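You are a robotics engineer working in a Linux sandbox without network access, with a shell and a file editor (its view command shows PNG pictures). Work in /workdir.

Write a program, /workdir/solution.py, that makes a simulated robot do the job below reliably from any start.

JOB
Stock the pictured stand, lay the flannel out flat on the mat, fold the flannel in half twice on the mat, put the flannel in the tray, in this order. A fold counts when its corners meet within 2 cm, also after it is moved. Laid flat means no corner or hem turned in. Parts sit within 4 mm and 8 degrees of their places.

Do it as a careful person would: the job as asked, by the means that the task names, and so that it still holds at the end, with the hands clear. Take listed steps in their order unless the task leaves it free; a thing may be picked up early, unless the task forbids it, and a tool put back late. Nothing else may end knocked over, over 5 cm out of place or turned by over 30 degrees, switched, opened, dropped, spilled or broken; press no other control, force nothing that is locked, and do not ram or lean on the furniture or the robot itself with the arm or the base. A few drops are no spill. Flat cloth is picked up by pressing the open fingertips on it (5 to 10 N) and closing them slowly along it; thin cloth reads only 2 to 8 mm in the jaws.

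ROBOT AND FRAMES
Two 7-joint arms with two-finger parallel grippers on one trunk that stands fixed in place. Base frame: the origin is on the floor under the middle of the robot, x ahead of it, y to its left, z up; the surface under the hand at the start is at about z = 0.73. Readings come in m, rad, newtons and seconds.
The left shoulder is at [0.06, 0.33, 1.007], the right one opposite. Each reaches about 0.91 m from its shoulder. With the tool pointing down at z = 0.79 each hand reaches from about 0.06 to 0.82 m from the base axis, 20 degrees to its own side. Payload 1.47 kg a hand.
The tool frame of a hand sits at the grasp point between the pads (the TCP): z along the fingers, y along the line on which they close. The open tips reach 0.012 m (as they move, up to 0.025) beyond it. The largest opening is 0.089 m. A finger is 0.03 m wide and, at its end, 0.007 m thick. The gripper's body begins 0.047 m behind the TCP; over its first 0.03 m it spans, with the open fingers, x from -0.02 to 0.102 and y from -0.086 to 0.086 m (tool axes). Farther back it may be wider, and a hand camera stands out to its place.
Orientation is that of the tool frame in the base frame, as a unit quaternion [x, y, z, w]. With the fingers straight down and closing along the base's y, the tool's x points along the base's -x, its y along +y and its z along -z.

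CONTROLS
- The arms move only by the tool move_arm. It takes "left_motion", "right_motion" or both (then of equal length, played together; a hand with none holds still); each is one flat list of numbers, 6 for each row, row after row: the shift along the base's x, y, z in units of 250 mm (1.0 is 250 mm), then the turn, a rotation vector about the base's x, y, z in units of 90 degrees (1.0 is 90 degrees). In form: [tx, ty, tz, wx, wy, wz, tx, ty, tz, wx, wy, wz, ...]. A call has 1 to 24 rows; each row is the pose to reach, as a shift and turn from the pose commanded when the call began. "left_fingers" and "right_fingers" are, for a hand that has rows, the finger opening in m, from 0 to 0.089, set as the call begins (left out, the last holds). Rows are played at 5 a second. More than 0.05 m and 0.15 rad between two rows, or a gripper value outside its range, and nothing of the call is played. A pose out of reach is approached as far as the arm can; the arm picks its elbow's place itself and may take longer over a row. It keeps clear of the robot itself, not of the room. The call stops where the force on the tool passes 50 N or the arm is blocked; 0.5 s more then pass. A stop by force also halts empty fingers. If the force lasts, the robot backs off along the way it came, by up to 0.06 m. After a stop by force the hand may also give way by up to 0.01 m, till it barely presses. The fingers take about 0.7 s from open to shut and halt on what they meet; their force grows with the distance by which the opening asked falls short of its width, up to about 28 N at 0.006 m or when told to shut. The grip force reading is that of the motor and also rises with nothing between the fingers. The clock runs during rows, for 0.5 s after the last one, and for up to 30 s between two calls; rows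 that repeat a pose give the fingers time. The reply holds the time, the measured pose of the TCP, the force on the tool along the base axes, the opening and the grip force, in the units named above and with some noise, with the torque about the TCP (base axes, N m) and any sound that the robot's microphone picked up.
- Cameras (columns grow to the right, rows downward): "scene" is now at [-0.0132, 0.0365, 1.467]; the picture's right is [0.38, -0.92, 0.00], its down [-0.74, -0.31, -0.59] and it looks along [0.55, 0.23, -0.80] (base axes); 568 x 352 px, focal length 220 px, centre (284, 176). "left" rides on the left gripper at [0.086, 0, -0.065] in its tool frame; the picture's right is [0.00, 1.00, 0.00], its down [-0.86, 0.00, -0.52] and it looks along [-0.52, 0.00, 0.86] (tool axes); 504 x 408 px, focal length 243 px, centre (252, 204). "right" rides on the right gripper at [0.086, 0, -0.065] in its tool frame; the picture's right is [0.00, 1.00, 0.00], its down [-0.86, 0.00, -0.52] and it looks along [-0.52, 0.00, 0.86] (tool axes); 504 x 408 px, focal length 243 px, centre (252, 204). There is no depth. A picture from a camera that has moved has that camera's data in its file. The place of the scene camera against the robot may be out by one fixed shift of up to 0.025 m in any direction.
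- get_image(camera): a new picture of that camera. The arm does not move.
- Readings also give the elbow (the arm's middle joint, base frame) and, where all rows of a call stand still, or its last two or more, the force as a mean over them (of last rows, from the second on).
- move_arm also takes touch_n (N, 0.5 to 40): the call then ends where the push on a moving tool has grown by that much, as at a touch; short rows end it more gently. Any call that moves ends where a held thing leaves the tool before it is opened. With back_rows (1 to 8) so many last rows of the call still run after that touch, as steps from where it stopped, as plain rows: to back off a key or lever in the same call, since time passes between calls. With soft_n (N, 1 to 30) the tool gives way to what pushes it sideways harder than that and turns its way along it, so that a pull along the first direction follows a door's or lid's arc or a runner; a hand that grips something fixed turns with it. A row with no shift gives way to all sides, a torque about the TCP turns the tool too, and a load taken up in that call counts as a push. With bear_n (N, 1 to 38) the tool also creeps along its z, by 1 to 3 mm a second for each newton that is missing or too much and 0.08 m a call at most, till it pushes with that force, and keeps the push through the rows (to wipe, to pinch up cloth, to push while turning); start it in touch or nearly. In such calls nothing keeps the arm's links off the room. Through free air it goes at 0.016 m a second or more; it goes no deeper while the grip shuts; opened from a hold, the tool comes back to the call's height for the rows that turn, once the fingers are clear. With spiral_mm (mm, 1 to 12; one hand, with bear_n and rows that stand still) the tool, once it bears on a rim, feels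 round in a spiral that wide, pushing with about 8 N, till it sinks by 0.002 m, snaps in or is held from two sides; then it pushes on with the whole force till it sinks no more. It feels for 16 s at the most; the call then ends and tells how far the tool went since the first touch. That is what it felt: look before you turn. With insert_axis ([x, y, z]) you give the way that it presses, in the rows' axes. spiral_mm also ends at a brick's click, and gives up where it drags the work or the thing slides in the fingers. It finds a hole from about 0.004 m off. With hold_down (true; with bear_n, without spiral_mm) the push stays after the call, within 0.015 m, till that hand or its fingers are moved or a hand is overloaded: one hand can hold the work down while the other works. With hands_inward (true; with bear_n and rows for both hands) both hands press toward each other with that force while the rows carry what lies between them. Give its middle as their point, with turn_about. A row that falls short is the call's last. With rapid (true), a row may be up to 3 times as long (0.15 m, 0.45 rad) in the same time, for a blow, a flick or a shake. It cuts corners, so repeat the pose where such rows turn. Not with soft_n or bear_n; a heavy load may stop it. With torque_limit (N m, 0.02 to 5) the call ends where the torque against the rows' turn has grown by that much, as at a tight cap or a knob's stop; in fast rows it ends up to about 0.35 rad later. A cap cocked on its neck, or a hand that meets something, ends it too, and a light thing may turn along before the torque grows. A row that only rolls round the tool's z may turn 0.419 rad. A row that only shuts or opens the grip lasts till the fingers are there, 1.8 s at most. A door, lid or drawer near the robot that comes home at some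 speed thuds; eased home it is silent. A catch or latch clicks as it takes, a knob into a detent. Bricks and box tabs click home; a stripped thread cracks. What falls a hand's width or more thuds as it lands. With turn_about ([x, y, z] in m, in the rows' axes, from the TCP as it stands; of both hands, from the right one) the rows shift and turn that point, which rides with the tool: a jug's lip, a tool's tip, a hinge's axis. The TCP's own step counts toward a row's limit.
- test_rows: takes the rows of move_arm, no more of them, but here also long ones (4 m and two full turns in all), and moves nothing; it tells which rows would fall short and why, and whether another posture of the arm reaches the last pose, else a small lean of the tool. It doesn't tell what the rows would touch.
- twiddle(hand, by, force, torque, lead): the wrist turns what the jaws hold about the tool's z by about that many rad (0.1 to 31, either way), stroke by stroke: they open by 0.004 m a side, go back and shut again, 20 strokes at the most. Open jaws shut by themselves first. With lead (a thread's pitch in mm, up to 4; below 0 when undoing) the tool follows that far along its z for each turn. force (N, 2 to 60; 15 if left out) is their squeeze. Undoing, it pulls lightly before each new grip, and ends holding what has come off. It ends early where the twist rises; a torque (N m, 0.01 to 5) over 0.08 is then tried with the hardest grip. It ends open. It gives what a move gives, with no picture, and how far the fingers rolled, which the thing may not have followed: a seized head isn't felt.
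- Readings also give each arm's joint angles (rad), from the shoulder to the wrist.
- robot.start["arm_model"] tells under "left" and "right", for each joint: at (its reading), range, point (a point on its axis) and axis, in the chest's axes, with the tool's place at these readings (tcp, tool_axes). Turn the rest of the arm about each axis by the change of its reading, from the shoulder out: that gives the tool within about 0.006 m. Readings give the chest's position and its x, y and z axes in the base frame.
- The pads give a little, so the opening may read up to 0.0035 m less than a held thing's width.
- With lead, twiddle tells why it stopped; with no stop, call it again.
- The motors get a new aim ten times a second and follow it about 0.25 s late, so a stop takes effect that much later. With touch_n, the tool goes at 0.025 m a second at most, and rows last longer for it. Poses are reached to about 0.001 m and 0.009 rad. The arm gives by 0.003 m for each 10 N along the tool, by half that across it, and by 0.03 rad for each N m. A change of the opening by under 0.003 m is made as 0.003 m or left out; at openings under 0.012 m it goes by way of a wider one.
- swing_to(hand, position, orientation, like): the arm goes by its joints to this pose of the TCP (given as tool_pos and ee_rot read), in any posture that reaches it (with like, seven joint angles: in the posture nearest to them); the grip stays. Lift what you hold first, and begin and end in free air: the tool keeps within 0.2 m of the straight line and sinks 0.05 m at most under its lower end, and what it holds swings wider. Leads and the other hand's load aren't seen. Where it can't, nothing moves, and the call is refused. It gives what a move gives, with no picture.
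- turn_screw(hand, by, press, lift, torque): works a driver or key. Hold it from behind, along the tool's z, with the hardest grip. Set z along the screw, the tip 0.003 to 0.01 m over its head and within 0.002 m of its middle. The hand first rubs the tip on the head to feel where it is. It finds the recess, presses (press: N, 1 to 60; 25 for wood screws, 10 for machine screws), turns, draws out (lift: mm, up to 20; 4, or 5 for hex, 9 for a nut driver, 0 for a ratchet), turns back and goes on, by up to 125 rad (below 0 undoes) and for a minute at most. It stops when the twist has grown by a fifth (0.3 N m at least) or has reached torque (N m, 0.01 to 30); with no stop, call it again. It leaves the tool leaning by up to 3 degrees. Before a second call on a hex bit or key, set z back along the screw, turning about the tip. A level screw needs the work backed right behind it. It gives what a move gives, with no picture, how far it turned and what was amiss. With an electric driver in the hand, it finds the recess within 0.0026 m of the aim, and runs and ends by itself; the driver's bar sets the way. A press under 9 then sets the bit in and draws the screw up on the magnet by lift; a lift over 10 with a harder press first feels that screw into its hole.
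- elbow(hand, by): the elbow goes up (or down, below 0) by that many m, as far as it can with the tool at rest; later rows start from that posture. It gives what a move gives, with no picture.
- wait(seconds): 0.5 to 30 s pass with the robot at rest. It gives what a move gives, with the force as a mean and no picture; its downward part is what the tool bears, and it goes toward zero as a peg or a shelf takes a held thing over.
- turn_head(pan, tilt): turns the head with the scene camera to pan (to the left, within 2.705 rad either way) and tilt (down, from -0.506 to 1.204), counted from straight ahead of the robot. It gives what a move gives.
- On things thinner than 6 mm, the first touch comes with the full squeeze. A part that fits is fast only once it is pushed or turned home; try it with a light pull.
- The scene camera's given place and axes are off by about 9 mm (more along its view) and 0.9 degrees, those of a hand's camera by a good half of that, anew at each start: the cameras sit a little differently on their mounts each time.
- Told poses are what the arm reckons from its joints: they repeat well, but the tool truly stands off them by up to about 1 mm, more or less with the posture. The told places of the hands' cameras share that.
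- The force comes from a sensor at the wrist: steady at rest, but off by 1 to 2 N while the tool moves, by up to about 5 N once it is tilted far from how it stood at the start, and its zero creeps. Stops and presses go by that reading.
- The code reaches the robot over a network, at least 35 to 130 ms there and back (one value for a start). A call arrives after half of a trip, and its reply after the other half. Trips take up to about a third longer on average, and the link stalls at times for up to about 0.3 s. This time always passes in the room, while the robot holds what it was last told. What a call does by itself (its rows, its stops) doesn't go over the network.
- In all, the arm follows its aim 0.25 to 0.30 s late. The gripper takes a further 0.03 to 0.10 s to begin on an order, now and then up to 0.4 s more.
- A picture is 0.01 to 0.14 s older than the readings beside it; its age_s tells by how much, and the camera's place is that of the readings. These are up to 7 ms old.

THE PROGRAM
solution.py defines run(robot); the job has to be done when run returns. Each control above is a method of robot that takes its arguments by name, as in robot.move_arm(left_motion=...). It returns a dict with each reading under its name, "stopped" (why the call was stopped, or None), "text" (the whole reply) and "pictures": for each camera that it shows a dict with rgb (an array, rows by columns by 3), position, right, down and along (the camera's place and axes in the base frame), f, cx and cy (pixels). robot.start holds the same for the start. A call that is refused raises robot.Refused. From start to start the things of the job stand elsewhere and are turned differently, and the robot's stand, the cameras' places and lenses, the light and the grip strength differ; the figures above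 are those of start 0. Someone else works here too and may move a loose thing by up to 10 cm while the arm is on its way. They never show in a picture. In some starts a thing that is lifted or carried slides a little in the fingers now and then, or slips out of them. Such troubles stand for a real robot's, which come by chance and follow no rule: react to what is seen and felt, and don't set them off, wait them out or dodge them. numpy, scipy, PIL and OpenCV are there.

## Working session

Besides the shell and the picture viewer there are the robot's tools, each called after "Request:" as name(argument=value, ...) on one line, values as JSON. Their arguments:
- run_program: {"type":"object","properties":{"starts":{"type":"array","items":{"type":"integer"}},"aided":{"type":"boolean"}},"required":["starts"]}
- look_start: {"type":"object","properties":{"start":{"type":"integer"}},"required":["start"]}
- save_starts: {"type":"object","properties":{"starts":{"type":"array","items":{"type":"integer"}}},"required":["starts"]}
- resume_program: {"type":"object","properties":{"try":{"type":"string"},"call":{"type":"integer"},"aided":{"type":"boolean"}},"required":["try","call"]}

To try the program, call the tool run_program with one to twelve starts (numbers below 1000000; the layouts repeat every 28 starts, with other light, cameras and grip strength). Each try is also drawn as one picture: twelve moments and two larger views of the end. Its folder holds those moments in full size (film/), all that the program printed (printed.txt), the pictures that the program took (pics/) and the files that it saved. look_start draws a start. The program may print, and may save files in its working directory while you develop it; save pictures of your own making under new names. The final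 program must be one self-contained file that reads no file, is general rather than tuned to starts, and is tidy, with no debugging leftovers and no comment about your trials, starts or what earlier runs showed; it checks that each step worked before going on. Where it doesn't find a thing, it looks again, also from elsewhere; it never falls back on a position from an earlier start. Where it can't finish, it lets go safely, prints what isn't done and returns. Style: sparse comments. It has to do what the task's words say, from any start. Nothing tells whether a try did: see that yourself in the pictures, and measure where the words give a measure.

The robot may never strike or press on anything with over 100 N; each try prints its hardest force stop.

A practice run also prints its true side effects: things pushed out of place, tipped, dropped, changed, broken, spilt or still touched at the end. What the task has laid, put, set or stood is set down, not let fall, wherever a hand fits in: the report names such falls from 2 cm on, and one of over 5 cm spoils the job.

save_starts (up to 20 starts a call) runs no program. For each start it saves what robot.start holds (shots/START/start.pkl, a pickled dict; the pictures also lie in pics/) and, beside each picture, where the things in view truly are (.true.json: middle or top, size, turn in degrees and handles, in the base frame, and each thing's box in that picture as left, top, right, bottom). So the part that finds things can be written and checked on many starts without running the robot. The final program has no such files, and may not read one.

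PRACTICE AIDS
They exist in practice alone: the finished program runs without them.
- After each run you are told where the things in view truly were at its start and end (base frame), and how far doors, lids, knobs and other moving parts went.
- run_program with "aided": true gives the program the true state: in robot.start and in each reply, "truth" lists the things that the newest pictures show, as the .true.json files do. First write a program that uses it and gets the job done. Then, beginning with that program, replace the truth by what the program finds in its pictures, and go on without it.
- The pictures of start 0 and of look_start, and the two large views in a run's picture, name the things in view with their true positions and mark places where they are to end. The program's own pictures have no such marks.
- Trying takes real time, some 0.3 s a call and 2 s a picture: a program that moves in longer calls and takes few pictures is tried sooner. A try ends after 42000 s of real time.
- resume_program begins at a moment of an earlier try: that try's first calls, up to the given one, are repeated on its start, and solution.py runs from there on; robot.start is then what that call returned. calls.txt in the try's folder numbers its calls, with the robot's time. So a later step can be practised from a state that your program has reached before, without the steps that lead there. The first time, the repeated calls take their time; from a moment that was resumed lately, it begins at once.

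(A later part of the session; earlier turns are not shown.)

Request:
run_program(starts=[560,563,566,567,570,577,578,580,581,583,584,586], aided=true)

```text
start 560: the program ran to its end; ended at 643 s after 422 calls; force stops 0; side effects: none; picture: runs/081_start560/film.png
truly, at the start (base frame, m): polishing stand middle [0.632, 0.645, 0.751], turned -30.0 degrees; wax tin middle [0.445, 0.584, 0.756], turned -62.0 degrees; buffing block middle [0.362, 0.487, 0.756], turned -48.0 degrees; rouge bar middle [0.512, 0.53, 0.767], turned 122.0 degrees; wax tin lid middle [0.322, 0.665, 0.745], turned 9.0 degrees; flannel middle [0.484, 0.218, 0.748], its own corners [[0.351, 0.205, 0.731], [0.416, 0.176, 0.731], [0.568, 0.163, 0.731], [0.491, 0.354, 0.731]], 30% lying open; mat top [0.5, 0.245, 0.73], turned -90.0 degrees; cloth tray top [0.451, -0.131, 0.734], turned -93.0 degrees; tray middle [0.451, -0.131, 0.741], turned -93.0 degrees; polishing board middle [0.478, 0.598, 0.735], turned -92.0 degrees
truly, at the end (base frame, m): polishing stand middle [0.559, 0.637, 0.751], turned -30.0 degrees; buffing block middle [0.566, 0.632, 0.767], turned -30.0 degrees; rouge bar middle [0.618, 0.603, 0.775], turned 150.0 degrees; wax tin lid middle [0.511, 0.664, 0.779], turned 14.0 degrees; flannel middle [0.443, -0.134, 0.737], its own corners [[0.523, -0.218, 0.739], [0.519, -0.214, 0.738], [0.516, -0.217, 0.737], [0.515, -0.215, 0.741]], 26% lying open; mat top [0.5, 0.245, 0.73], turned -90.0 degrees; cloth tray top [0.451, -0.131, 0.734], turned -93.0 degrees; tray middle [0.451, -0.131, 0.741], turned -93.0 degrees; polishing board middle [0.478, 0.599, 0.735], turned -93.0 degrees
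stocked t=213
flat 3.503 g3.2 g2.9 u67.7/s27.7/b1,17  2301 o0.80 z1,1,1,13 >0 t=296
flat 1.021 g2.9 g2.9 u3.9/s4.7/b7,3 c1.0 c10.6  3210 o0.99 z10,10,2,1 >0 t=383
flat 0.501 g2.9 g2.9 u2.7/s6.9/b1,5 c0.3 c2.7  3012 o0.99 z1,10,13,1 >1 t=465
fold1 g2.5,2.5 170,338 f.992 P7,11 far-7,1 near-6,-9 z3,1,1,1 >2 t=516
fold2 g3.6 g4.3 hang131,145,144,138 171,175 f.979 A16 x-9,0,-5,-15 y0,0,5,-5 z7,3,2,3 >3 t=582
stow g4.3,5.8 hang140,153,151,149 171,173 f.986 A9 x-8,0,-4,-7 y3,0,4,1 z11,9,8,7 >4 t=641
end t=643

start 563: the program ran to its end; ended at 1125 s after 646 calls; force stops 0; side effects: none; picture: runs/081_start563/film.png
truly, at the start (base frame, m): polishing stand middle [0.585, 0.549, 0.751], turned 44.0 degrees; wax tin middle [0.429, 0.473, 0.756], turned -113.0 degrees; buffing block middle [0.282, 0.49, 0.759], turned 106.0 degrees; rouge bar middle [0.247, 0.432, 0.757], turned 57.0 degrees; wax tin lid middle [0.31, 0.637, 0.745], turned 153.0 degrees; flannel middle [0.464, 0.219, 0.754], its own corners [[0.339, 0.212, 0.735], [0.4, 0.179, 0.731], [0.556, 0.175, 0.731], [0.456, 0.347, 0.731]], 21% lying open; mat top [0.45, 0.195, 0.73], turned -90.0 degrees; cloth tray top [0.372, -0.139, 0.734], turned -96.0 degrees; tray middle [0.372, -0.139, 0.741], turned -96.0 degrees; leaflet middle [0.692, 0.118, 0.863], turned -96.0 degrees
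truly, at the end (base frame, m): polishing stand middle [0.551, 0.571, 0.751], turned 66.0 degrees; buffing block middle [0.555, 0.579, 0.767], turned 66.0 degrees; rouge bar middle [0.579, 0.633, 0.775], turned 66.0 degrees; wax tin lid middle [0.529, 0.519, 0.779], turned 160.0 degrees; flannel middle [0.37, -0.15, 0.738], its own corners [[0.443, -0.238, 0.743], [0.443, -0.235, 0.736], [0.437, -0.239, 0.736], [0.438, -0.226, 0.743]], 26% lying open; mat top [0.45, 0.195, 0.73], turned -90.0 degrees; cloth tray top [0.373, -0.148, 0.734], turned -93.0 degrees; tray middle [0.373, -0.148, 0.741], turned -93.0 degrees; polishing board middle [0.442, 0.546, 0.735], turned -87.0 degrees
stocked t=253
flat 2.303 g2.4 g3.1 u76.5/s27.8/b12,11  2301 o0.84 z1,-2,1,6 >0 t=385
flat 1.821 g2.7 g2.7 u1.6/s5.5/b4,4 c0.0 c16.4  3210 o0.99 z15,12,1,1 >0 t=474
flat 0.001 g2.7 g2.7 u8.4/s5.0/b2,10 c2.9 c11.3  3012 o0.99 z1,7,13,1 >0 t=562
flat -0.12 g2.4 g2.7 u2.5/s5.7/b4,6 c4.0 c18.1  3210 o1.00 z17,13,1,2 >0 t=663
flat -0.01 g2.7 g3.1 u2.8/s3.5/b1,10 c2.6 c11.4  3012 o0.99 z1,9,7,1 >0 t=750
flat -0.21 g2.7 g2.4 u2.8/s6.7/b3,6 c3.2 c16.3  3210 o0.99 z16,15,5,1 >0 t=848
flat -0.01 g3.1 g3.1 u2.5/s2.6/b1,10 c2.6 c11.1  3012 o0.99 z1,9,7,1 >1 t=934
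fold1 g2.4,2.4 172,341 f.986 P6,10 far-8,6 near-4,-4 z3,1,1,2 >2 t=992
fold2 g3.7 g4.4 hang135,146,147,138 173,177 f.977 A18 x-8,0,-2,-14 y7,0,5,-8 z8,7,1,3 >3 t=1060
stow g4.1,5.1 hang140,153,154,149 172,174 f.967 A15 x-5,0,0,-6 y12,0,3,-1 z13,13,6,6 >4 t=1123
end t=1125

start 566: the program ran to its end; ended at 1461 s after 906 calls; force stops 0; side effects: none; picture: runs/081_start566/film.png
truly, at the start (base frame, m): polishing stand middle [0.565, 0.591, 0.751], turned 142.0 degrees; wax tin middle [0.28, 0.513, 0.756], turned 150.0 degrees; buffing block middle [0.259, 0.671, 0.753], turned 108.0 degrees; rouge bar middle [0.494, 0.421, 0.757], turned 19.0 degrees; wax tin lid middle [0.391, 0.469, 0.745], turned 96.0 degrees; flannel middle [0.454, 0.212, 0.752], its own corners [[0.323, 0.209, 0.735], [0.383, 0.177, 0.731], [0.542, 0.162, 0.731], [0.477, 0.338, 0.732]], 20% lying open; mat top [0.45, 0.195, 0.73], turned -90.0 degrees; cloth tray top [0.416, -0.117, 0.734], turned -98.0 degrees; tray middle [0.416, -0.117, 0.741], turned -98.0 degrees
truly, at the end (base frame, m): polishing stand middle [0.531, 0.559, 0.751], turned 120.0 degrees; wax tin lid middle [0.559, 0.51, 0.779], turned 97.0 degrees; flannel middle [0.44, 0.224, 0.732], its own corners [[0.602, 0.347, 0.739], [0.279, 0.296, 0.736], [0.286, 0.06, 0.731], [0.577, 0.105, 0.731]], 86% lying open; mat top [0.45, 0.195, 0.73], turned -90.0 degrees; cloth tray top [0.417, -0.148, 0.734], turned -92.0 degrees; tray middle [0.417, -0.148, 0.741], turned -92.0 degrees; polishing board middle [0.431, 0.544, 0.735], turned -91.0 degrees
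stocked t=308
flat 2.003 g2.0 g10.7 u48.0/s13.8/b10,13  2301 o0.88 z1,1,3,5 >0 t=406
flat 1.021 g3.2 g2.9 u58.3/s5.7/b3,7  3210 o0.85 z18,3,13,1 >0 t=476
flat 1.603 g3.2 g2.3 u10.5/s6.9/b5,10 c8.0  2301 o0.98 z1,1,10,12 >0 t=560
flat 2.121 g2.9 g2.9 u4.6/s6.1/b4,3 c3.0 c8.3  3210 o0.99 z9,11,10,1 >1 t=648
fold1 g2.3,2.3 170,347 f.965 P11,12 far-7,-1 near-6,-9 z11,1,8,7 >2 t=701
fold2 g4.1 g4.9 hang119,128,125,126 174,173 f.965 A17 x-4,0,-1,-5 y1,0,2,-6 z16,12,1,1 >3 t=769
stow g8.7,11.6 171,172 f.980 A18 x-6,0,-1,-5 y1,0,3,-6 z18,12,1,1 >3 t=815
stow g4.1,12.5 172,170 f.977 A20 x-8,0,-2,-5 y1,0,2,-7 z19,13,1,1 >3 t=865
stow g4.3,12.5 172,169 f.983 A19 x-8,0,-2,-4 y0,0,2,-8 z18,13,1,1 >3 t=912
stow g4.3,11.9 172,170 f.974 A19 x-8,0,-1,-3 y0,0,2,-8 z19,13,2,2 >3 t=957
stow g3.5,8.4 hang107,133,131,167 179,185 f.912 A47 x-19,0,-2,24 y-6,0,-2,9 z21,14,5,10 >0 t=1019
flat TOP 0.200 g2.9 g2.3 u189.5/s48.4/b42,26  0310 o0.60 z4,1,16,4 >0 t=1106
flat TOP 4.210 g3.5 g2.9 u74.5/s21.2/b12,29  3012 o0.82 z1,20,2,1 >0 t=1176
flat 3.521 g2.3 g2.3 u73.5/s22.7/b8,26  0123 o0.81 z25,3,1,1 >0 t=1253
flat 2.110 g3.2 g3.2 u51.2/s18.8/b-5,27  3012 o0.86 z1,32,4,1 >0 t=1327
flat 1.701 g2.9 g3.2 u49.8/s7.5/b-4,27  3012 o0.84 z1,43,3,1 >0 t=1394
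end t=1461

start 567: the program ran to its end; ended at 1414 s after 848 calls; force stops 0; side effects: purple cloth is still touched; picture: runs/081_start567/film.png
truly, at the start (base frame, m): polishing stand middle [0.51, 0.739, 0.751], turned 68.0 degrees; wax tin middle [0.3, 0.522, 0.753], turned -128.0 degrees; buffing block middle [0.368, 0.649, 0.759], turned 68.0 degrees; rouge bar middle [0.317, 0.787, 0.741], turned -180.0 degrees; wax tin lid middle [0.258, 0.658, 0.745], turned -88.0 degrees; flannel middle [0.499, 0.252, 0.748], its own corners [[0.363, 0.293, 0.731], [0.414, 0.239, 0.731], [0.568, 0.157, 0.731], [0.559, 0.377, 0.731]], 32% lying open; mat top [0.45, 0.295, 0.73], turned -90.0 degrees; cloth tray top [0.398, -0.06, 0.734], turned -72.0 degrees; tray middle [0.398, -0.06, 0.741], turned -72.0 degrees
truly, at the end (base frame, m): polishing stand middle [0.515, 0.661, 0.751], turned 68.0 degrees; buffing block middle [0.518, 0.67, 0.767], turned 69.0 degrees; wax tin lid middle [0.494, 0.609, 0.779], turned -97.0 degrees; flannel middle [0.44, 0.286, 0.755], its own corners [[0.321, 0.219, 0.737], [0.547, 0.225, 0.74], [0.56, 0.224, 0.731], [0.324, 0.22, 0.731]], 34% lying open; mat top [0.45, 0.295, 0.73], turned -90.0 degrees; cloth tray top [0.397, -0.056, 0.734], turned -83.0 degrees; polishing board middle [0.425, 0.64, 0.735], turned -90.0 degrees; leaflet middle [0.782, 0.402, 0.863], turned -94.0 degrees; tray middle [0.397, -0.056, 0.741], turned -83.0 degrees
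stocked t=264
flat 3.203 g3.5 g3.2 u47.0/s12.2/b7,11  2301 o0.87 z1,1,2,11 >0 t=372
flat 1.103 g5.1 g2.7 u40.2/s6.5/b7,9  2301 o0.92 z1,1,3,11 >0 t=435
flat 1.521 g2.4 g3.2 u8.2/s3.1/b9,4 c4.6 c4.2  3210 o1.00 z7,12,2,4 >1 t=521
fold1 g3.2,2.4 171,346 f.969 P12,14 far-11,-1 near-11,-4 z9,1,9,9 >2 t=578
fold2 g3.5 g4.9 hang123,145,133,132 171,182 f.962 A22 x-19,0,-10,-21 y-1,0,3,-6 z16,4,1,2 >0 t=643
flat TOP 0.212 g2.4 g4.3 u185.6/s9.2/b9,14  P16,22 far336,31 near324,15 z5,11,11,15 >0 t=713
flat TOP 3.713 g2.7 g3.2 u194.5/s21.8/b14,12  0133 o0.52 z6,1,8,8 >0 t=778
flat 2.303 g3.2 g2.7 u177.2/s37.0/b8,46  0031 o0.54 z1,1,15,1 >0 t=851
flat TOP 3.731 g4.1 g3.5 u226.3/s104.5/b53,18  2130 o0.49 z2,4,7,13 >0 t=927
flat TOP 2.130 g3.2 g3.2 u123.6/s56.8/b-1,28  1032 o0.63 z25,13,26,2 >0 t=996
flat 3.923 g3.2 g2.7 u61.2/s25.9/b5,13  0321 o0.81 z16,17,1,24 >0 t=1082
flat 1.721 g2.7 g2.4 u17.3/s7.4/b19,9  0123 o0.98 z5,1,7,1 >0 t=1148
flat 0.903 g2.7 g3.2 u10.2/s3.0/b1,10 c3.4 c13.7  1032 o0.98 z11,6,15,1 >0 t=1238
flat -0.32 g2.7 g1.9 u7.8/s0.7/b6,8 c4.1 c8.5  1230 o1.00 z11,1,12,6 >1 t=1326
fold1 g2.4,2.4 172,342 f.980 P7,13 far-11,0 near-3,-3 z8,1,1,6 >2 t=1377
end t=1414

start 570: the program ran to its end; ended at 723 s after 441 calls; force stops 0; side effects: none; picture: runs/081_start570/film.png
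truly, at the start (base frame, m): polishing stand middle [0.65, 0.664, 0.751], turned -51.0 degrees; wax tin middle [0.44, 0.584, 0.756], turned 99.0 degrees; buffing block middle [0.335, 0.614, 0.759], turned 164.0 degrees; rouge bar middle [0.5, 0.61, 0.767], turned 114.0 degrees; wax tin lid middle [0.339, 0.526, 0.741], turned 52.0 degrees; flannel middle [0.563, 0.304, 0.749], its own corners [[0.439, 0.368, 0.746], [0.483, 0.309, 0.731], [0.604, 0.194, 0.731], [0.647, 0.417, 0.731]], 30% lying open; mat top [0.5, 0.295, 0.73], turned -90.0 degrees; cloth tray top [0.469, -0.051, 0.734], turned -75.0 degrees; tray middle [0.469, -0.051, 0.741], turned -75.0 degrees; polishing board middle [0.487, 0.654, 0.735], turned -85.0 degrees; leaflet middle [0.801, 0.176, 0.863], turned -103.0 degrees
truly, at the end (base frame, m): polishing stand middle [0.608, 0.657, 0.751], turned -63.0 degrees; buffing block middle [0.612, 0.649, 0.767], turned 117.0 degrees; rouge bar middle [0.639, 0.597, 0.775], turned 118.0 degrees; wax tin lid middle [0.582, 0.706, 0.779], turned 125.0 degrees; flannel middle [0.466, -0.044, 0.738], its own corners [[0.557, -0.111, 0.737], [0.553, -0.098, 0.749], [0.545, -0.121, 0.737], [0.555, -0.109, 0.735]], 26% lying open; mat top [0.5, 0.295, 0.73], turned -90.0 degrees; cloth tray top [0.467, -0.048, 0.734], turned -89.0 degrees; tray middle [0.467, -0.048, 0.741], turned -89.0 degrees; polishing board middle [0.487, 0.654, 0.735], turned -85.0 degrees
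stocked t=238
flat 6.3 g2.7 u153.7/s31.7/b28,23  3012 o0.53 z2,-1,1,1 >0 t=337
flat 4.003 g2.4 g2.7 u14.7/s7.2/b5,10  2301 o0.95 z1,1,1,12 >0 t=409
flat 3.101 g2.4 g3.1 u8.9/s3.3/b10,5 c7.5 c1.2  2103 o0.99 z1,1,1,10 >1 t=494
fold1 g2.4,2.4 172,347 f.970 P15,19 far7,-17 near6,-10 z14,11,2,11 >2 t=549
fold2 g6.1 g5.1 hang147,149,154,144 175,175 f.980 A20 x1,0,-2,-12 y-12,0,-8,-12 z14,12,1,1 >3 t=618
stow g4.8,12.2 175,175 f.962 A21 x1,0,0,-10 y-12,0,-10,-14 z15,13,1,1 >3 t=660
stow g3.7,4.4 hang131,143,150,149 175,173 f.954 A27 x-8,0,4,2 y-23,0,-13,-11 z7,19,7,5 >4 t=721
end t=723

start 577: the program ran to its end; ended at 1363 s after 796 calls; force stops 0; side effects: none; picture: runs/081_start577/film.png
truly, at the start (base frame, m): polishing stand middle [0.578, 0.48, 0.751], turned 118.0 degrees; wax tin middle [0.455, 0.588, 0.756], turned -112.0 degrees; buffing block middle [0.334, 0.428, 0.759], turned -85.0 degrees; rouge bar middle [0.355, 0.522, 0.767], turned -83.0 degrees; wax tin lid middle [0.419, 0.426, 0.745], turned 175.0 degrees; flannel middle [0.489, 0.2, 0.75], its own corners [[0.366, 0.249, 0.736], [0.401, 0.192, 0.731], [0.538, 0.102, 0.731], [0.577, 0.315, 0.731]], 30% lying open; mat top [0.45, 0.195, 0.73], turned -90.0 degrees; cloth tray top [0.413, -0.128, 0.734], turned -98.0 degrees; polishing board middle [0.432, 0.526, 0.735], turned -94.0 degrees; tray middle [0.413, -0.128, 0.741], turned -98.0 degrees; leaflet middle [0.76, 0.108, 0.863], turned -81.0 degrees
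truly, at the end (base frame, m): polishing stand middle [0.563, 0.508, 0.751], turned 95.0 degrees; wax tin middle [0.567, 0.452, 0.764], turned -107.0 degrees; buffing block middle [0.563, 0.518, 0.767], turned -85.0 degrees; rouge bar middle [0.557, 0.576, 0.775], turned -85.0 degrees; wax tin lid middle [0.567, 0.452, 0.779], turned 180.0 degrees; flannel middle [0.445, 0.165, 0.733], its own corners [[0.616, 0.091, 0.731], [0.609, 0.084, 0.733], [0.276, 0.087, 0.733], [0.281, 0.093, 0.731]], 50% lying open; mat top [0.45, 0.195, 0.73], turned -90.0 degrees; cloth tray top [0.414, -0.148, 0.734], turned -93.0 degrees; tray middle [0.414, -0.148, 0.741], turned -93.0 degrees; leaflet middle [0.801, 0.109, 0.863], turned -89.0 degrees; polishing board middle [0.432, 0.526, 0.735], turned -93.0 degrees
stocked t=209
flat 2.703 g3.2 g2.9 u13.4/s11.3/b6,7  2301 o0.97 z1,1,1,2 >0 t=356
flat 0.821 g2.9 g2.9 u-1.1/s3.6/b2,2 c4.1 c11.8  3210 o1.00 z11,13,10,5 >0 t=445
flat -0.10 g2.9 g2.9 u0.7/s4.1/b2,4 c1.4 c3.7  3012 o1.00 z1,5,11,1 >1 t=533
fold1 g2.6,2.6 170,343 f.985 P10,13 far-9,-5 near-8,-10 z5,5,1,1 >2 t=588
fold2 g3.5 g3.8 206,265 f.731 P9,12 far-11,-4 near-5,-7 z6,5,1,1 >0 t=646
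flat TOP -0.10 g3.8 u218.0/s9.3/b14,20  P13,17 far247,-35 near243,-23 z5,1,1,5 >0 t=697
flat TOP 3.123 g2.6 g3.2 u214.7/s13.7/b16,24  2230 o0.41 z1,1,3,4 >0 t=779
flat 5.602 g2.9 g2.9 u192.1/s28.3/b6,31  2203 o0.46 z4,4,2,19 >0 t=857
flat TOP 3.423 g2.9 g3.2 u30.2/s2.0/b1,4  1230 o0.90 z4,8,10,10 >0 t=935
flat 0.501 g2.6 g1.9 u41.6/s22.8/b4,10  2103 o0.93 z1,4,5,11 >0 t=1010
flat -0.01 g2.9 g2.9 u7.9/s8.0/b3,3 c6.8 c7.2  2103 o0.98 z1,1,1,10 >1 t=1099
fold1 g2.6,2.6 182,354 f.920 P16,36 far-15,-5 near-14,33 z8,6,9,11 >0 t=1152
flat TOP -1.01 g1.9 g2.9 u7.8/s0.3/b7,4 c5.0 c8.9  1230 o1.00 z9,1,1,7 >0 t=1232
flat -0.03 g2.9 g2.9 u1.2/s1.6/b3,5 c2.9 c3.8  1032 o0.98 z1,13,13,2 >1 t=1315
end t=1363

start 578: the program ran to its end; ended at 759 s after 499 calls; force stops 0; side effects: none; picture: runs/081_start578/film.png
truly, at the start (base frame, m): polishing stand middle [0.533, 0.454, 0.751], turned -91.0 degrees; wax tin middle [0.566, 0.621, 0.756], turned 124.0 degrees; buffing block middle [0.302, 0.535, 0.759], turned 95.0 degrees; rouge bar middle [0.363, 0.501, 0.767], turned -136.0 degrees; wax tin lid middle [0.304, 0.61, 0.745], turned 61.0 degrees; flannel middle [0.51, 0.175, 0.753], its own corners [[0.413, 0.238, 0.731], [0.435, 0.162, 0.731], [0.571, 0.091, 0.731], [0.58, 0.275, 0.731]], 20% lying open; mat top [0.45, 0.195, 0.73], turned -90.0 degrees; cloth tray top [0.469, -0.055, 0.734], turned -108.0 degrees; tray middle [0.469, -0.055, 0.741], turned -108.0 degrees; polishing board middle [0.425, 0.54, 0.735], turned -90.0 degrees
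truly, at the end (base frame, m): polishing stand middle [0.465, 0.521, 0.751], turned -90.0 degrees; wax tin middle [0.465, 0.576, 0.764], turned 94.0 degrees; buffing block middle [0.466, 0.513, 0.767], turned 89.0 degrees; rouge bar middle [0.464, 0.454, 0.775], turned -90.0 degrees; wax tin lid middle [0.465, 0.576, 0.779], turned 60.0 degrees; flannel middle [0.463, -0.094, 0.737], its own corners [[0.546, -0.17, 0.735], [0.549, -0.167, 0.736], [0.551, -0.163, 0.737], [0.54, -0.168, 0.745]], 26% lying open; mat top [0.45, 0.195, 0.73], turned -90.0 degrees; cloth tray top [0.468, -0.095, 0.734], turned -90.0 degrees; polishing board middle [0.425, 0.54, 0.735], turned -90.0 degrees; tray middle [0.468, -0.095, 0.741], turned -90.0 degrees
stocked t=237
flat 2.703 g3.6 g3.2 u60.6/s41.5/b-2,14  2301 o0.80 z1,2,26,1 >0 t=345
flat 0.621 g2.8 g12.8 u41.5/s2.1/b0,5  3210 o0.89 z6,4,20,1 >0 t=415
flat 1.230 g2.8 g3.2 u-2.4/s5.3/b0,7 c8.4  2301 o0.98 z1,9,11,12 >0 t=491
flat 1.421 g2.8 g2.8 u4.3/s3.0/b5,4 c3.2 c4.0  3210 o0.99 z2,11,1,1 >1 t=578
fold1 g2.4,2.4 171,346 f.976 P6,8 far-5,0 near-5,-6 z5,1,8,10 >2 t=631
fold2 g4.0 g4.4 hang136,144,140,138 173,175 f.974 A15 x-4,0,-6,-14 y0,0,2,-5 z10,2,1,1 >3 t=698
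stow g4.4,6.4 hang132,150,146,149 172,172 f.982 A14 x-11,0,-2,-5 y-5,0,-4,-7 z15,7,6,5 >4 t=756
end t=759

start 580: the program ran to its end; ended at 701 s after 456 calls; force stops 0; side effects: none; picture: runs/081_start580/film.png
truly, at the start (base frame, m): polishing stand middle [0.584, 0.56, 0.751], turned -155.0 degrees; wax tin middle [0.371, 0.534, 0.756], turned -71.0 degrees; buffing block middle [0.244, 0.544, 0.755], turned -102.0 degrees; rouge bar middle [0.439, 0.495, 0.767], turned -153.0 degrees; wax tin lid middle [0.321, 0.637, 0.745], turned -55.0 degrees; flannel middle [0.498, 0.24, 0.753], its own corners [[0.38, 0.257, 0.75], [0.433, 0.208, 0.731], [0.575, 0.162, 0.731], [0.505, 0.355, 0.733]], 19% lying open; mat top [0.45, 0.195, 0.73], turned -90.0 degrees; cloth tray top [0.433, -0.137, 0.734], turned -88.0 degrees; polishing board middle [0.426, 0.554, 0.735], turned -92.0 degrees; tray middle [0.433, -0.137, 0.741], turned -88.0 degrees
truly, at the end (base frame, m): polishing stand middle [0.556, 0.561, 0.751], turned -98.0 degrees; buffing block middle [0.555, 0.552, 0.767], turned -98.0 degrees; rouge bar middle [0.546, 0.494, 0.775], turned -98.0 degrees; wax tin lid middle [0.563, 0.616, 0.779], turned -49.0 degrees; flannel middle [0.433, -0.137, 0.738], its own corners [[0.519, -0.206, 0.735], [0.516, -0.209, 0.747], [0.523, -0.204, 0.747], [0.521, -0.206, 0.736]], 26% lying open; mat top [0.45, 0.195, 0.73], turned -90.0 degrees; cloth tray top [0.433, -0.137, 0.734], turned -88.0 degrees; polishing board middle [0.426, 0.554, 0.735], turned -92.0 degrees; tray middle [0.433, -0.137, 0.741], turned -88.0 degrees
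stocked t=260
flat 2.103 g1.6 g4.1 u55.0/s5.0/b8,16  2301 o0.87 z1,1,1,7 >0 t=357
flat 1.501 g2.7 g2.7 u3.1/s0.9/b2,5 c12.4  2103 o1.00 z9,9,10,15 >0 t=432
flat 0.923 g2.7 g2.4 u7.5/s1.2/b8,3 c1.1 c8.0  1230 o1.00 z4,1,1,1 >1 t=521
fold1 g2.4,2.4 172,344 f.975 P5,7 far-3,-4 near-7,-2 z6,7,6,7 >2 t=574
fold2 g4.1 g4.9 hang130,135,126,127 174,174 f.975 A25 x-3,0,-14,-21 y0,0,-7,-11 z11,10,1,2 >3 t=639
stow g4.1,5.9 hang136,149,144,150 174,172 f.971 A13 x-7,0,-2,-4 y-5,0,-2,-2 z17,17,6,5 >4 t=699
end t=701

start 581: the program ran to its end; ended at 552 s after 342 calls; force stops 0; side effects: none; picture: runs/081_start581/film.png
truly, at the start (base frame, m): polishing stand middle [0.57, 0.525, 0.751], turned 85.0 degrees; wax tin middle [0.456, 0.558, 0.756], turned -137.0 degrees; buffing block middle [0.448, 0.654, 0.756], turned 173.0 degrees; rouge bar middle [0.328, 0.481, 0.767], turned 31.0 degrees; wax tin lid middle [0.32, 0.554, 0.745], turned 120.0 degrees; flannel middle [0.416, 0.205, 0.752], its own corners [[0.293, 0.196, 0.742], [0.35, 0.162, 0.731], [0.511, 0.163, 0.733], [0.438, 0.33, 0.732]], 20% lying open; cloth tray top [0.372, -0.045, 0.734], turned -95.0 degrees; tray middle [0.372, -0.045, 0.741], turned -95.0 degrees; polishing board middle [0.459, 0.538, 0.735], turned -86.0 degrees
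truly, at the end (base frame, m): polishing stand middle [0.57, 0.525, 0.751], turned 85.0 degrees; buffing block middle [0.448, 0.654, 0.756], turned 173.0 degrees; rouge bar middle [0.329, 0.481, 0.767], turned 31.0 degrees; wax tin lid middle [0.565, 0.469, 0.779], turned 115.0 degrees; flannel middle [0.367, -0.08, 0.737], its own corners [[0.453, -0.163, 0.737], [0.454, -0.145, 0.738], [0.444, -0.152, 0.74], [0.45, -0.157, 0.735]], 26% lying open; mat top [0.45, 0.195, 0.73], turned -90.0 degrees; cloth tray top [0.374, -0.083, 0.734], turned -91.0 degrees; tray middle [0.374, -0.083, 0.741], turned -91.0 degrees; polishing board middle [0.459, 0.538, 0.735], turned -86.0 degrees
STOCK FAILED Trouble('there is no room to grip the block')
flat 2.023 u266.6/s23.8/b11,10  3002 o0.20 z2,12,12,3 >0 t=224
flat 2.103 g1.5 g2.8 u66.8/s7.0/b18,12  2301 o0.86 z1,35,1,7 >0 t=294
flat 1.901 g2.8 g2.8 u2.1/s2.3/b1,4 c1.2 c1.1  2103 o1.00 z1,9,12,1 >1 t=378
fold1 g2.4,2.4 171,337 f.973 P2,3 far1,-2 near0,2 z2,1,1,3 >2 t=430
fold2 g3.6 g4.3 hang118,126,128,120 171,174 f.963 A20 x-4,0,-5,-19 y-2,0,-4,-4 z5,3,1,1 >3 t=493
stow g3.2,4.8 hang135,148,150,150 179,171 f.947 A18 x-10,0,-1,-4 y-7,0,-18,-12 z10,8,7,5 >4 t=550
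end t=552

start 583: the program ran to its end; ended at 1400 s after 823 calls; force stops 0; side effects: none; picture: runs/081_start583/film.png
truly, at the start (base frame, m): polishing stand middle [0.568, 0.613, 0.751], turned -121.0 degrees; wax tin middle [0.423, 0.594, 0.756], turned -88.0 degrees; buffing block middle [0.254, 0.454, 0.756], turned -148.0 degrees; rouge bar middle [0.511, 0.459, 0.767], turned -78.0 degrees; wax tin lid middle [0.414, 0.446, 0.745], turned 60.0 degrees; flannel middle [0.475, 0.246, 0.749], its own corners [[0.331, 0.265, 0.745], [0.385, 0.204, 0.731], [0.553, 0.174, 0.731], [0.542, 0.38, 0.731]], 28% lying open; mat top [0.45, 0.195, 0.73], turned -90.0 degrees; cloth tray top [0.397, -0.074, 0.734], turned -59.0 degrees; polishing board middle [0.43, 0.544, 0.735], turned -88.0 degrees; tray middle [0.397, -0.074, 0.741], turned -59.0 degrees
truly, at the end (base frame, m): polishing stand middle [0.518, 0.578, 0.751], turned -132.0 degrees; buffing block middle [0.512, 0.572, 0.767], turned -131.0 degrees; rouge bar middle [0.473, 0.528, 0.775], turned -42.0 degrees; wax tin lid middle [0.555, 0.62, 0.779], turned 61.0 degrees; flannel middle [0.404, -0.115, 0.737], its own corners [[0.493, -0.18, 0.748], [0.497, -0.171, 0.735], [0.502, -0.173, 0.737], [0.5, -0.173, 0.741]], 27% lying open; mat top [0.45, 0.195, 0.73], turned -90.0 degrees; cloth tray top [0.402, -0.113, 0.734], turned -82.0 degrees; polishing board middle [0.43, 0.544, 0.735], turned -88.0 degrees; tray middle [0.402, -0.113, 0.741], turned -82.0 degrees
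stocked t=250
flat 2.903 g1.5 g2.8 u10.6/s13.7/b4,6  2301 o0.98 z1,1,1,9 >0 t=359
flat 0.821 g2.8 g2.8 u2.7/s6.1/b3,7 c0.7 c7.2  3210 o0.98 z5,10,5,1 >1 t=446
fold1 g2.4,2.4 171,343 f.971 P11,14 far-12,2 near-8,-8 z7,1,1,3 >2 t=501
fold2 g3.6 g4.1 202,253 f.770 P13,19 far-12,1 near-19,-3 z7,1,1,1 >0 t=560
flat TOP -0.12 g4.1 u231.4/s6.3/b10,22  P14,19 far214,-55 near214,-55 z1,1,1,1 >0 t=616
flat TOP 1.403 g2.0 g2.0 u41.3/s25.9/b9,4  1032 o0.89 z2,5,4,6 >0 t=704
flat 1.621 g2.0 g2.8 u4.4/s2.1/b4,4 c7.7 c2.3  0123 o1.00 z1,17,1,8 >1 t=796
fold1 g2.4,2.8 172,346 f.946 P14,20 far14,-2 near16,-8 z1,1,1,9 >0 t=854
flat TOP 1.202 g2.8 g2.4 u185.3/s23.8/b13,41  2032 o0.57 z3,11,13,3 >0 t=920
flat TOP 2.021 g2.8 g4.1 u157.0/s19.1/b23,14  0123 o0.71 z1,5,1,6 >0 t=992
flat 2.223 g2.4 g2.8 u23.8/s5.8/b5,26  0321 o1.00 z6,1,12,1 >0 t=1060
flat 3.401 g2.4 g2.0 u16.1/s4.2/b11,4  3012 o0.99 z10,1,34,1 >0 t=1128
flat 0.632 g2.8 g2.8 u4.5/s1.7/b4,6 c2.5 c6.8  0321 o1.00 z8,9,12,1 >1 t=1216
fold1 g2.4,2.4 171,342 f.974 P6,6 far2,0 near5,-4 z9,3,1,2 >2 t=1270
fold2 g3.6 g4.8 hang125,127,132,121 170,175 f.971 A19 x0,0,1,-13 y2,0,3,-1 z14,6,4,1 >3 t=1338
stow g4.3,6.0 hang134,147,150,145 177,173 f.964 A16 x-7,0,2,-3 y-7,0,0,2 z18,11,7,5 >4 t=1397
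end t=1400

start 584: the program ran to its end; ended at 927 s after 577 calls; force stops 0; side effects: none; picture: runs/081_start584/film.png
truly, at the start (base frame, m): polishing stand middle [0.54, 0.591, 0.751], turned 88.0 degrees; wax tin middle [0.451, 0.632, 0.756], turned -75.0 degrees; buffing block middle [0.544, 0.453, 0.759], turned -95.0 degrees; wax tin lid middle [0.452, 0.516, 0.745], turned -3.0 degrees; flannel middle [0.516, 0.199, 0.75], its own corners [[0.412, 0.273, 0.745], [0.426, 0.192, 0.731], [0.557, 0.105, 0.731], [0.577, 0.318, 0.736]], 28% lying open; mat top [0.45, 0.195, 0.73], turned -90.0 degrees; cloth tray top [0.419, -0.074, 0.734], turned -74.0 degrees; polishing board middle [0.436, 0.532, 0.735], turned -90.0 degrees; tray middle [0.419, -0.074, 0.741], turned -74.0 degrees; leaflet middle [0.733, 0.189, 0.863], turned -88.0 degrees
truly, at the end (base frame, m): polishing stand middle [0.347, 0.548, 0.751], turned 88.0 degrees; buffing block middle [0.348, 0.558, 0.767], turned -92.0 degrees; rouge bar middle [0.35, 0.616, 0.775], turned 88.0 degrees; wax tin lid middle [0.345, 0.492, 0.779], turned -5.0 degrees; flannel middle [0.415, -0.112, 0.737], its own corners [[0.5, -0.182, 0.735], [0.505, -0.178, 0.735], [0.507, -0.182, 0.736], [0.492, -0.188, 0.748]], 27% lying open; mat top [0.45, 0.195, 0.73], turned -90.0 degrees; cloth tray top [0.418, -0.113, 0.734], turned -88.0 degrees; polishing board middle [0.436, 0.532, 0.735], turned -90.0 degrees; tray middle [0.418, -0.113, 0.741], turned -88.0 degrees
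stocked t=355
flat 3.103 g4.0 g2.7 u170.2/s31.6/b21,4  2302 o0.64 z1,1,32,1 >0 t=493
flat 3.521 g2.4 g2.4 u139.6/s95.9/b2,34  3200 o0.71 z9,14,5,5 >0 t=567
flat 1.603 g2.7 g2.0 u4.0/s9.1/b3,5  2301 o0.99 z1,2,12,16 >0 t=649
flat 0.621 g2.7 g2.4 u5.6/s6.9/b6,6 c3.1 c5.1  3210 o1.00 z7,10,1,1 >1 t=740
fold1 g2.4,2.4 170,343 f.975 P8,11 far-8,0 near-5,-6 z9,1,5,4 >2 t=795
fold2 g3.6 g4.8 hang117,134,127,126 172,178 f.968 A19 x-12,0,-5,-15 y-2,0,6,-2 z15,1,1,1 >3 t=864
stow g4.4,4.8 hang130,150,148,149 177,175 f.953 A21 x-15,0,-2,-7 y-6,0,4,0 z18,6,5,5 >4 t=924
end t=927

start 586: the program ran to its end; ended at 959 s after 608 calls; force stops 0; side effects: none; picture: runs/081_start586/film.png
truly, at the start (base frame, m): polishing stand middle [0.569, 0.454, 0.751], turned 98.0 degrees; wax tin middle [0.337, 0.587, 0.756], turned 38.0 degrees; buffing block middle [0.422, 0.663, 0.755], turned 40.0 degrees; rouge bar middle [0.271, 0.437, 0.767], turned -109.0 degrees; wax tin lid middle [0.378, 0.423, 0.742], turned -107.0 degrees; flannel middle [0.528, 0.249, 0.753], its own corners [[0.407, 0.247, 0.733], [0.461, 0.222, 0.731], [0.59, 0.184, 0.74], [0.53, 0.357, 0.751]], 18% lying open; mat top [0.45, 0.195, 0.73], turned -90.0 degrees; cloth tray top [0.403, -0.142, 0.734], turned -115.0 degrees; polishing board middle [0.425, 0.54, 0.735], turned -90.0 degrees; tray middle [0.403, -0.142, 0.741], turned -115.0 degrees; leaflet middle [0.81, 0.265, 0.863], turned -87.0 degrees
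truly, at the end (base frame, m): polishing stand middle [0.555, 0.53, 0.751], turned 97.0 degrees; wax tin middle [0.561, 0.474, 0.764], turned 31.0 degrees; buffing block middle [0.553, 0.539, 0.767], turned 97.0 degrees; rouge bar middle [0.547, 0.597, 0.775], turned -83.0 degrees; wax tin lid middle [0.561, 0.474, 0.779], turned -98.0 degrees; flannel middle [0.404, -0.182, 0.738], its own corners [[0.457, -0.284, 0.742], [0.455, -0.281, 0.74], [0.45, -0.282, 0.735], [0.445, -0.281, 0.74]], 27% lying open; mat top [0.45, 0.195, 0.73], turned -90.0 degrees; cloth tray top [0.402, -0.183, 0.734], turned -115.0 degrees; polishing board middle [0.425, 0.54, 0.735], turned -90.0 degrees; tray middle [0.402, -0.183, 0.741], turned -115.0 degrees
stocked t=272
flat 2.403 g1.6 g10.1 u82.8/s20.3/b7,5  2301 o0.83 z5,1,1,1 >0 t=370
flat 1.521 g2.9 g2.9 u11.0/s4.3/b5,8 c0.1 c27.0  3210 o0.98 z21,1,1,1 >0 t=455
flat 0.101 g2.9 g2.0 u7.6/s8.6/b2,7 c5.6 c7.9  3012 o0.99 z1,6,11,6 >1 t=536
fold1 g2.3,2.3 171,342 f.978 P9,12 far-5,7 near-4,-10 z4,4,1,7 >2 t=585
fold2 g2.3 181,332 f.873 P9,9 far-5,7 near-3,-4 z4,3,1,9 >0 t=624
flat TOP -0.20 g2.9 g2.9 u36.3/s2.7/b2,9  0321 o0.91 z3,6,7,1 >0 t=695
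flat 1.301 g2.9 g2.3 u3.6/s5.8/b1,4 c1.4 c5.2  3012 o1.00 z2,8,11,3 >1 t=781
fold1 g2.3,2.3 170,344 f.981 P4,9 far-2,1 near-3,-8 z4,1,1,3 >2 t=832
fold2 g3.6 g4.9 hang127,140,135,129 171,176 f.979 A18 x-7,0,-8,-17 y1,0,1,-6 z7,5,3,1 >3 t=897
stow g4.3,5.9 hang136,153,151,151 171,174 f.985 A13 x-12,0,-2,-7 y3,0,3,2 z10,12,10,5 >4 t=956
end t=959
```

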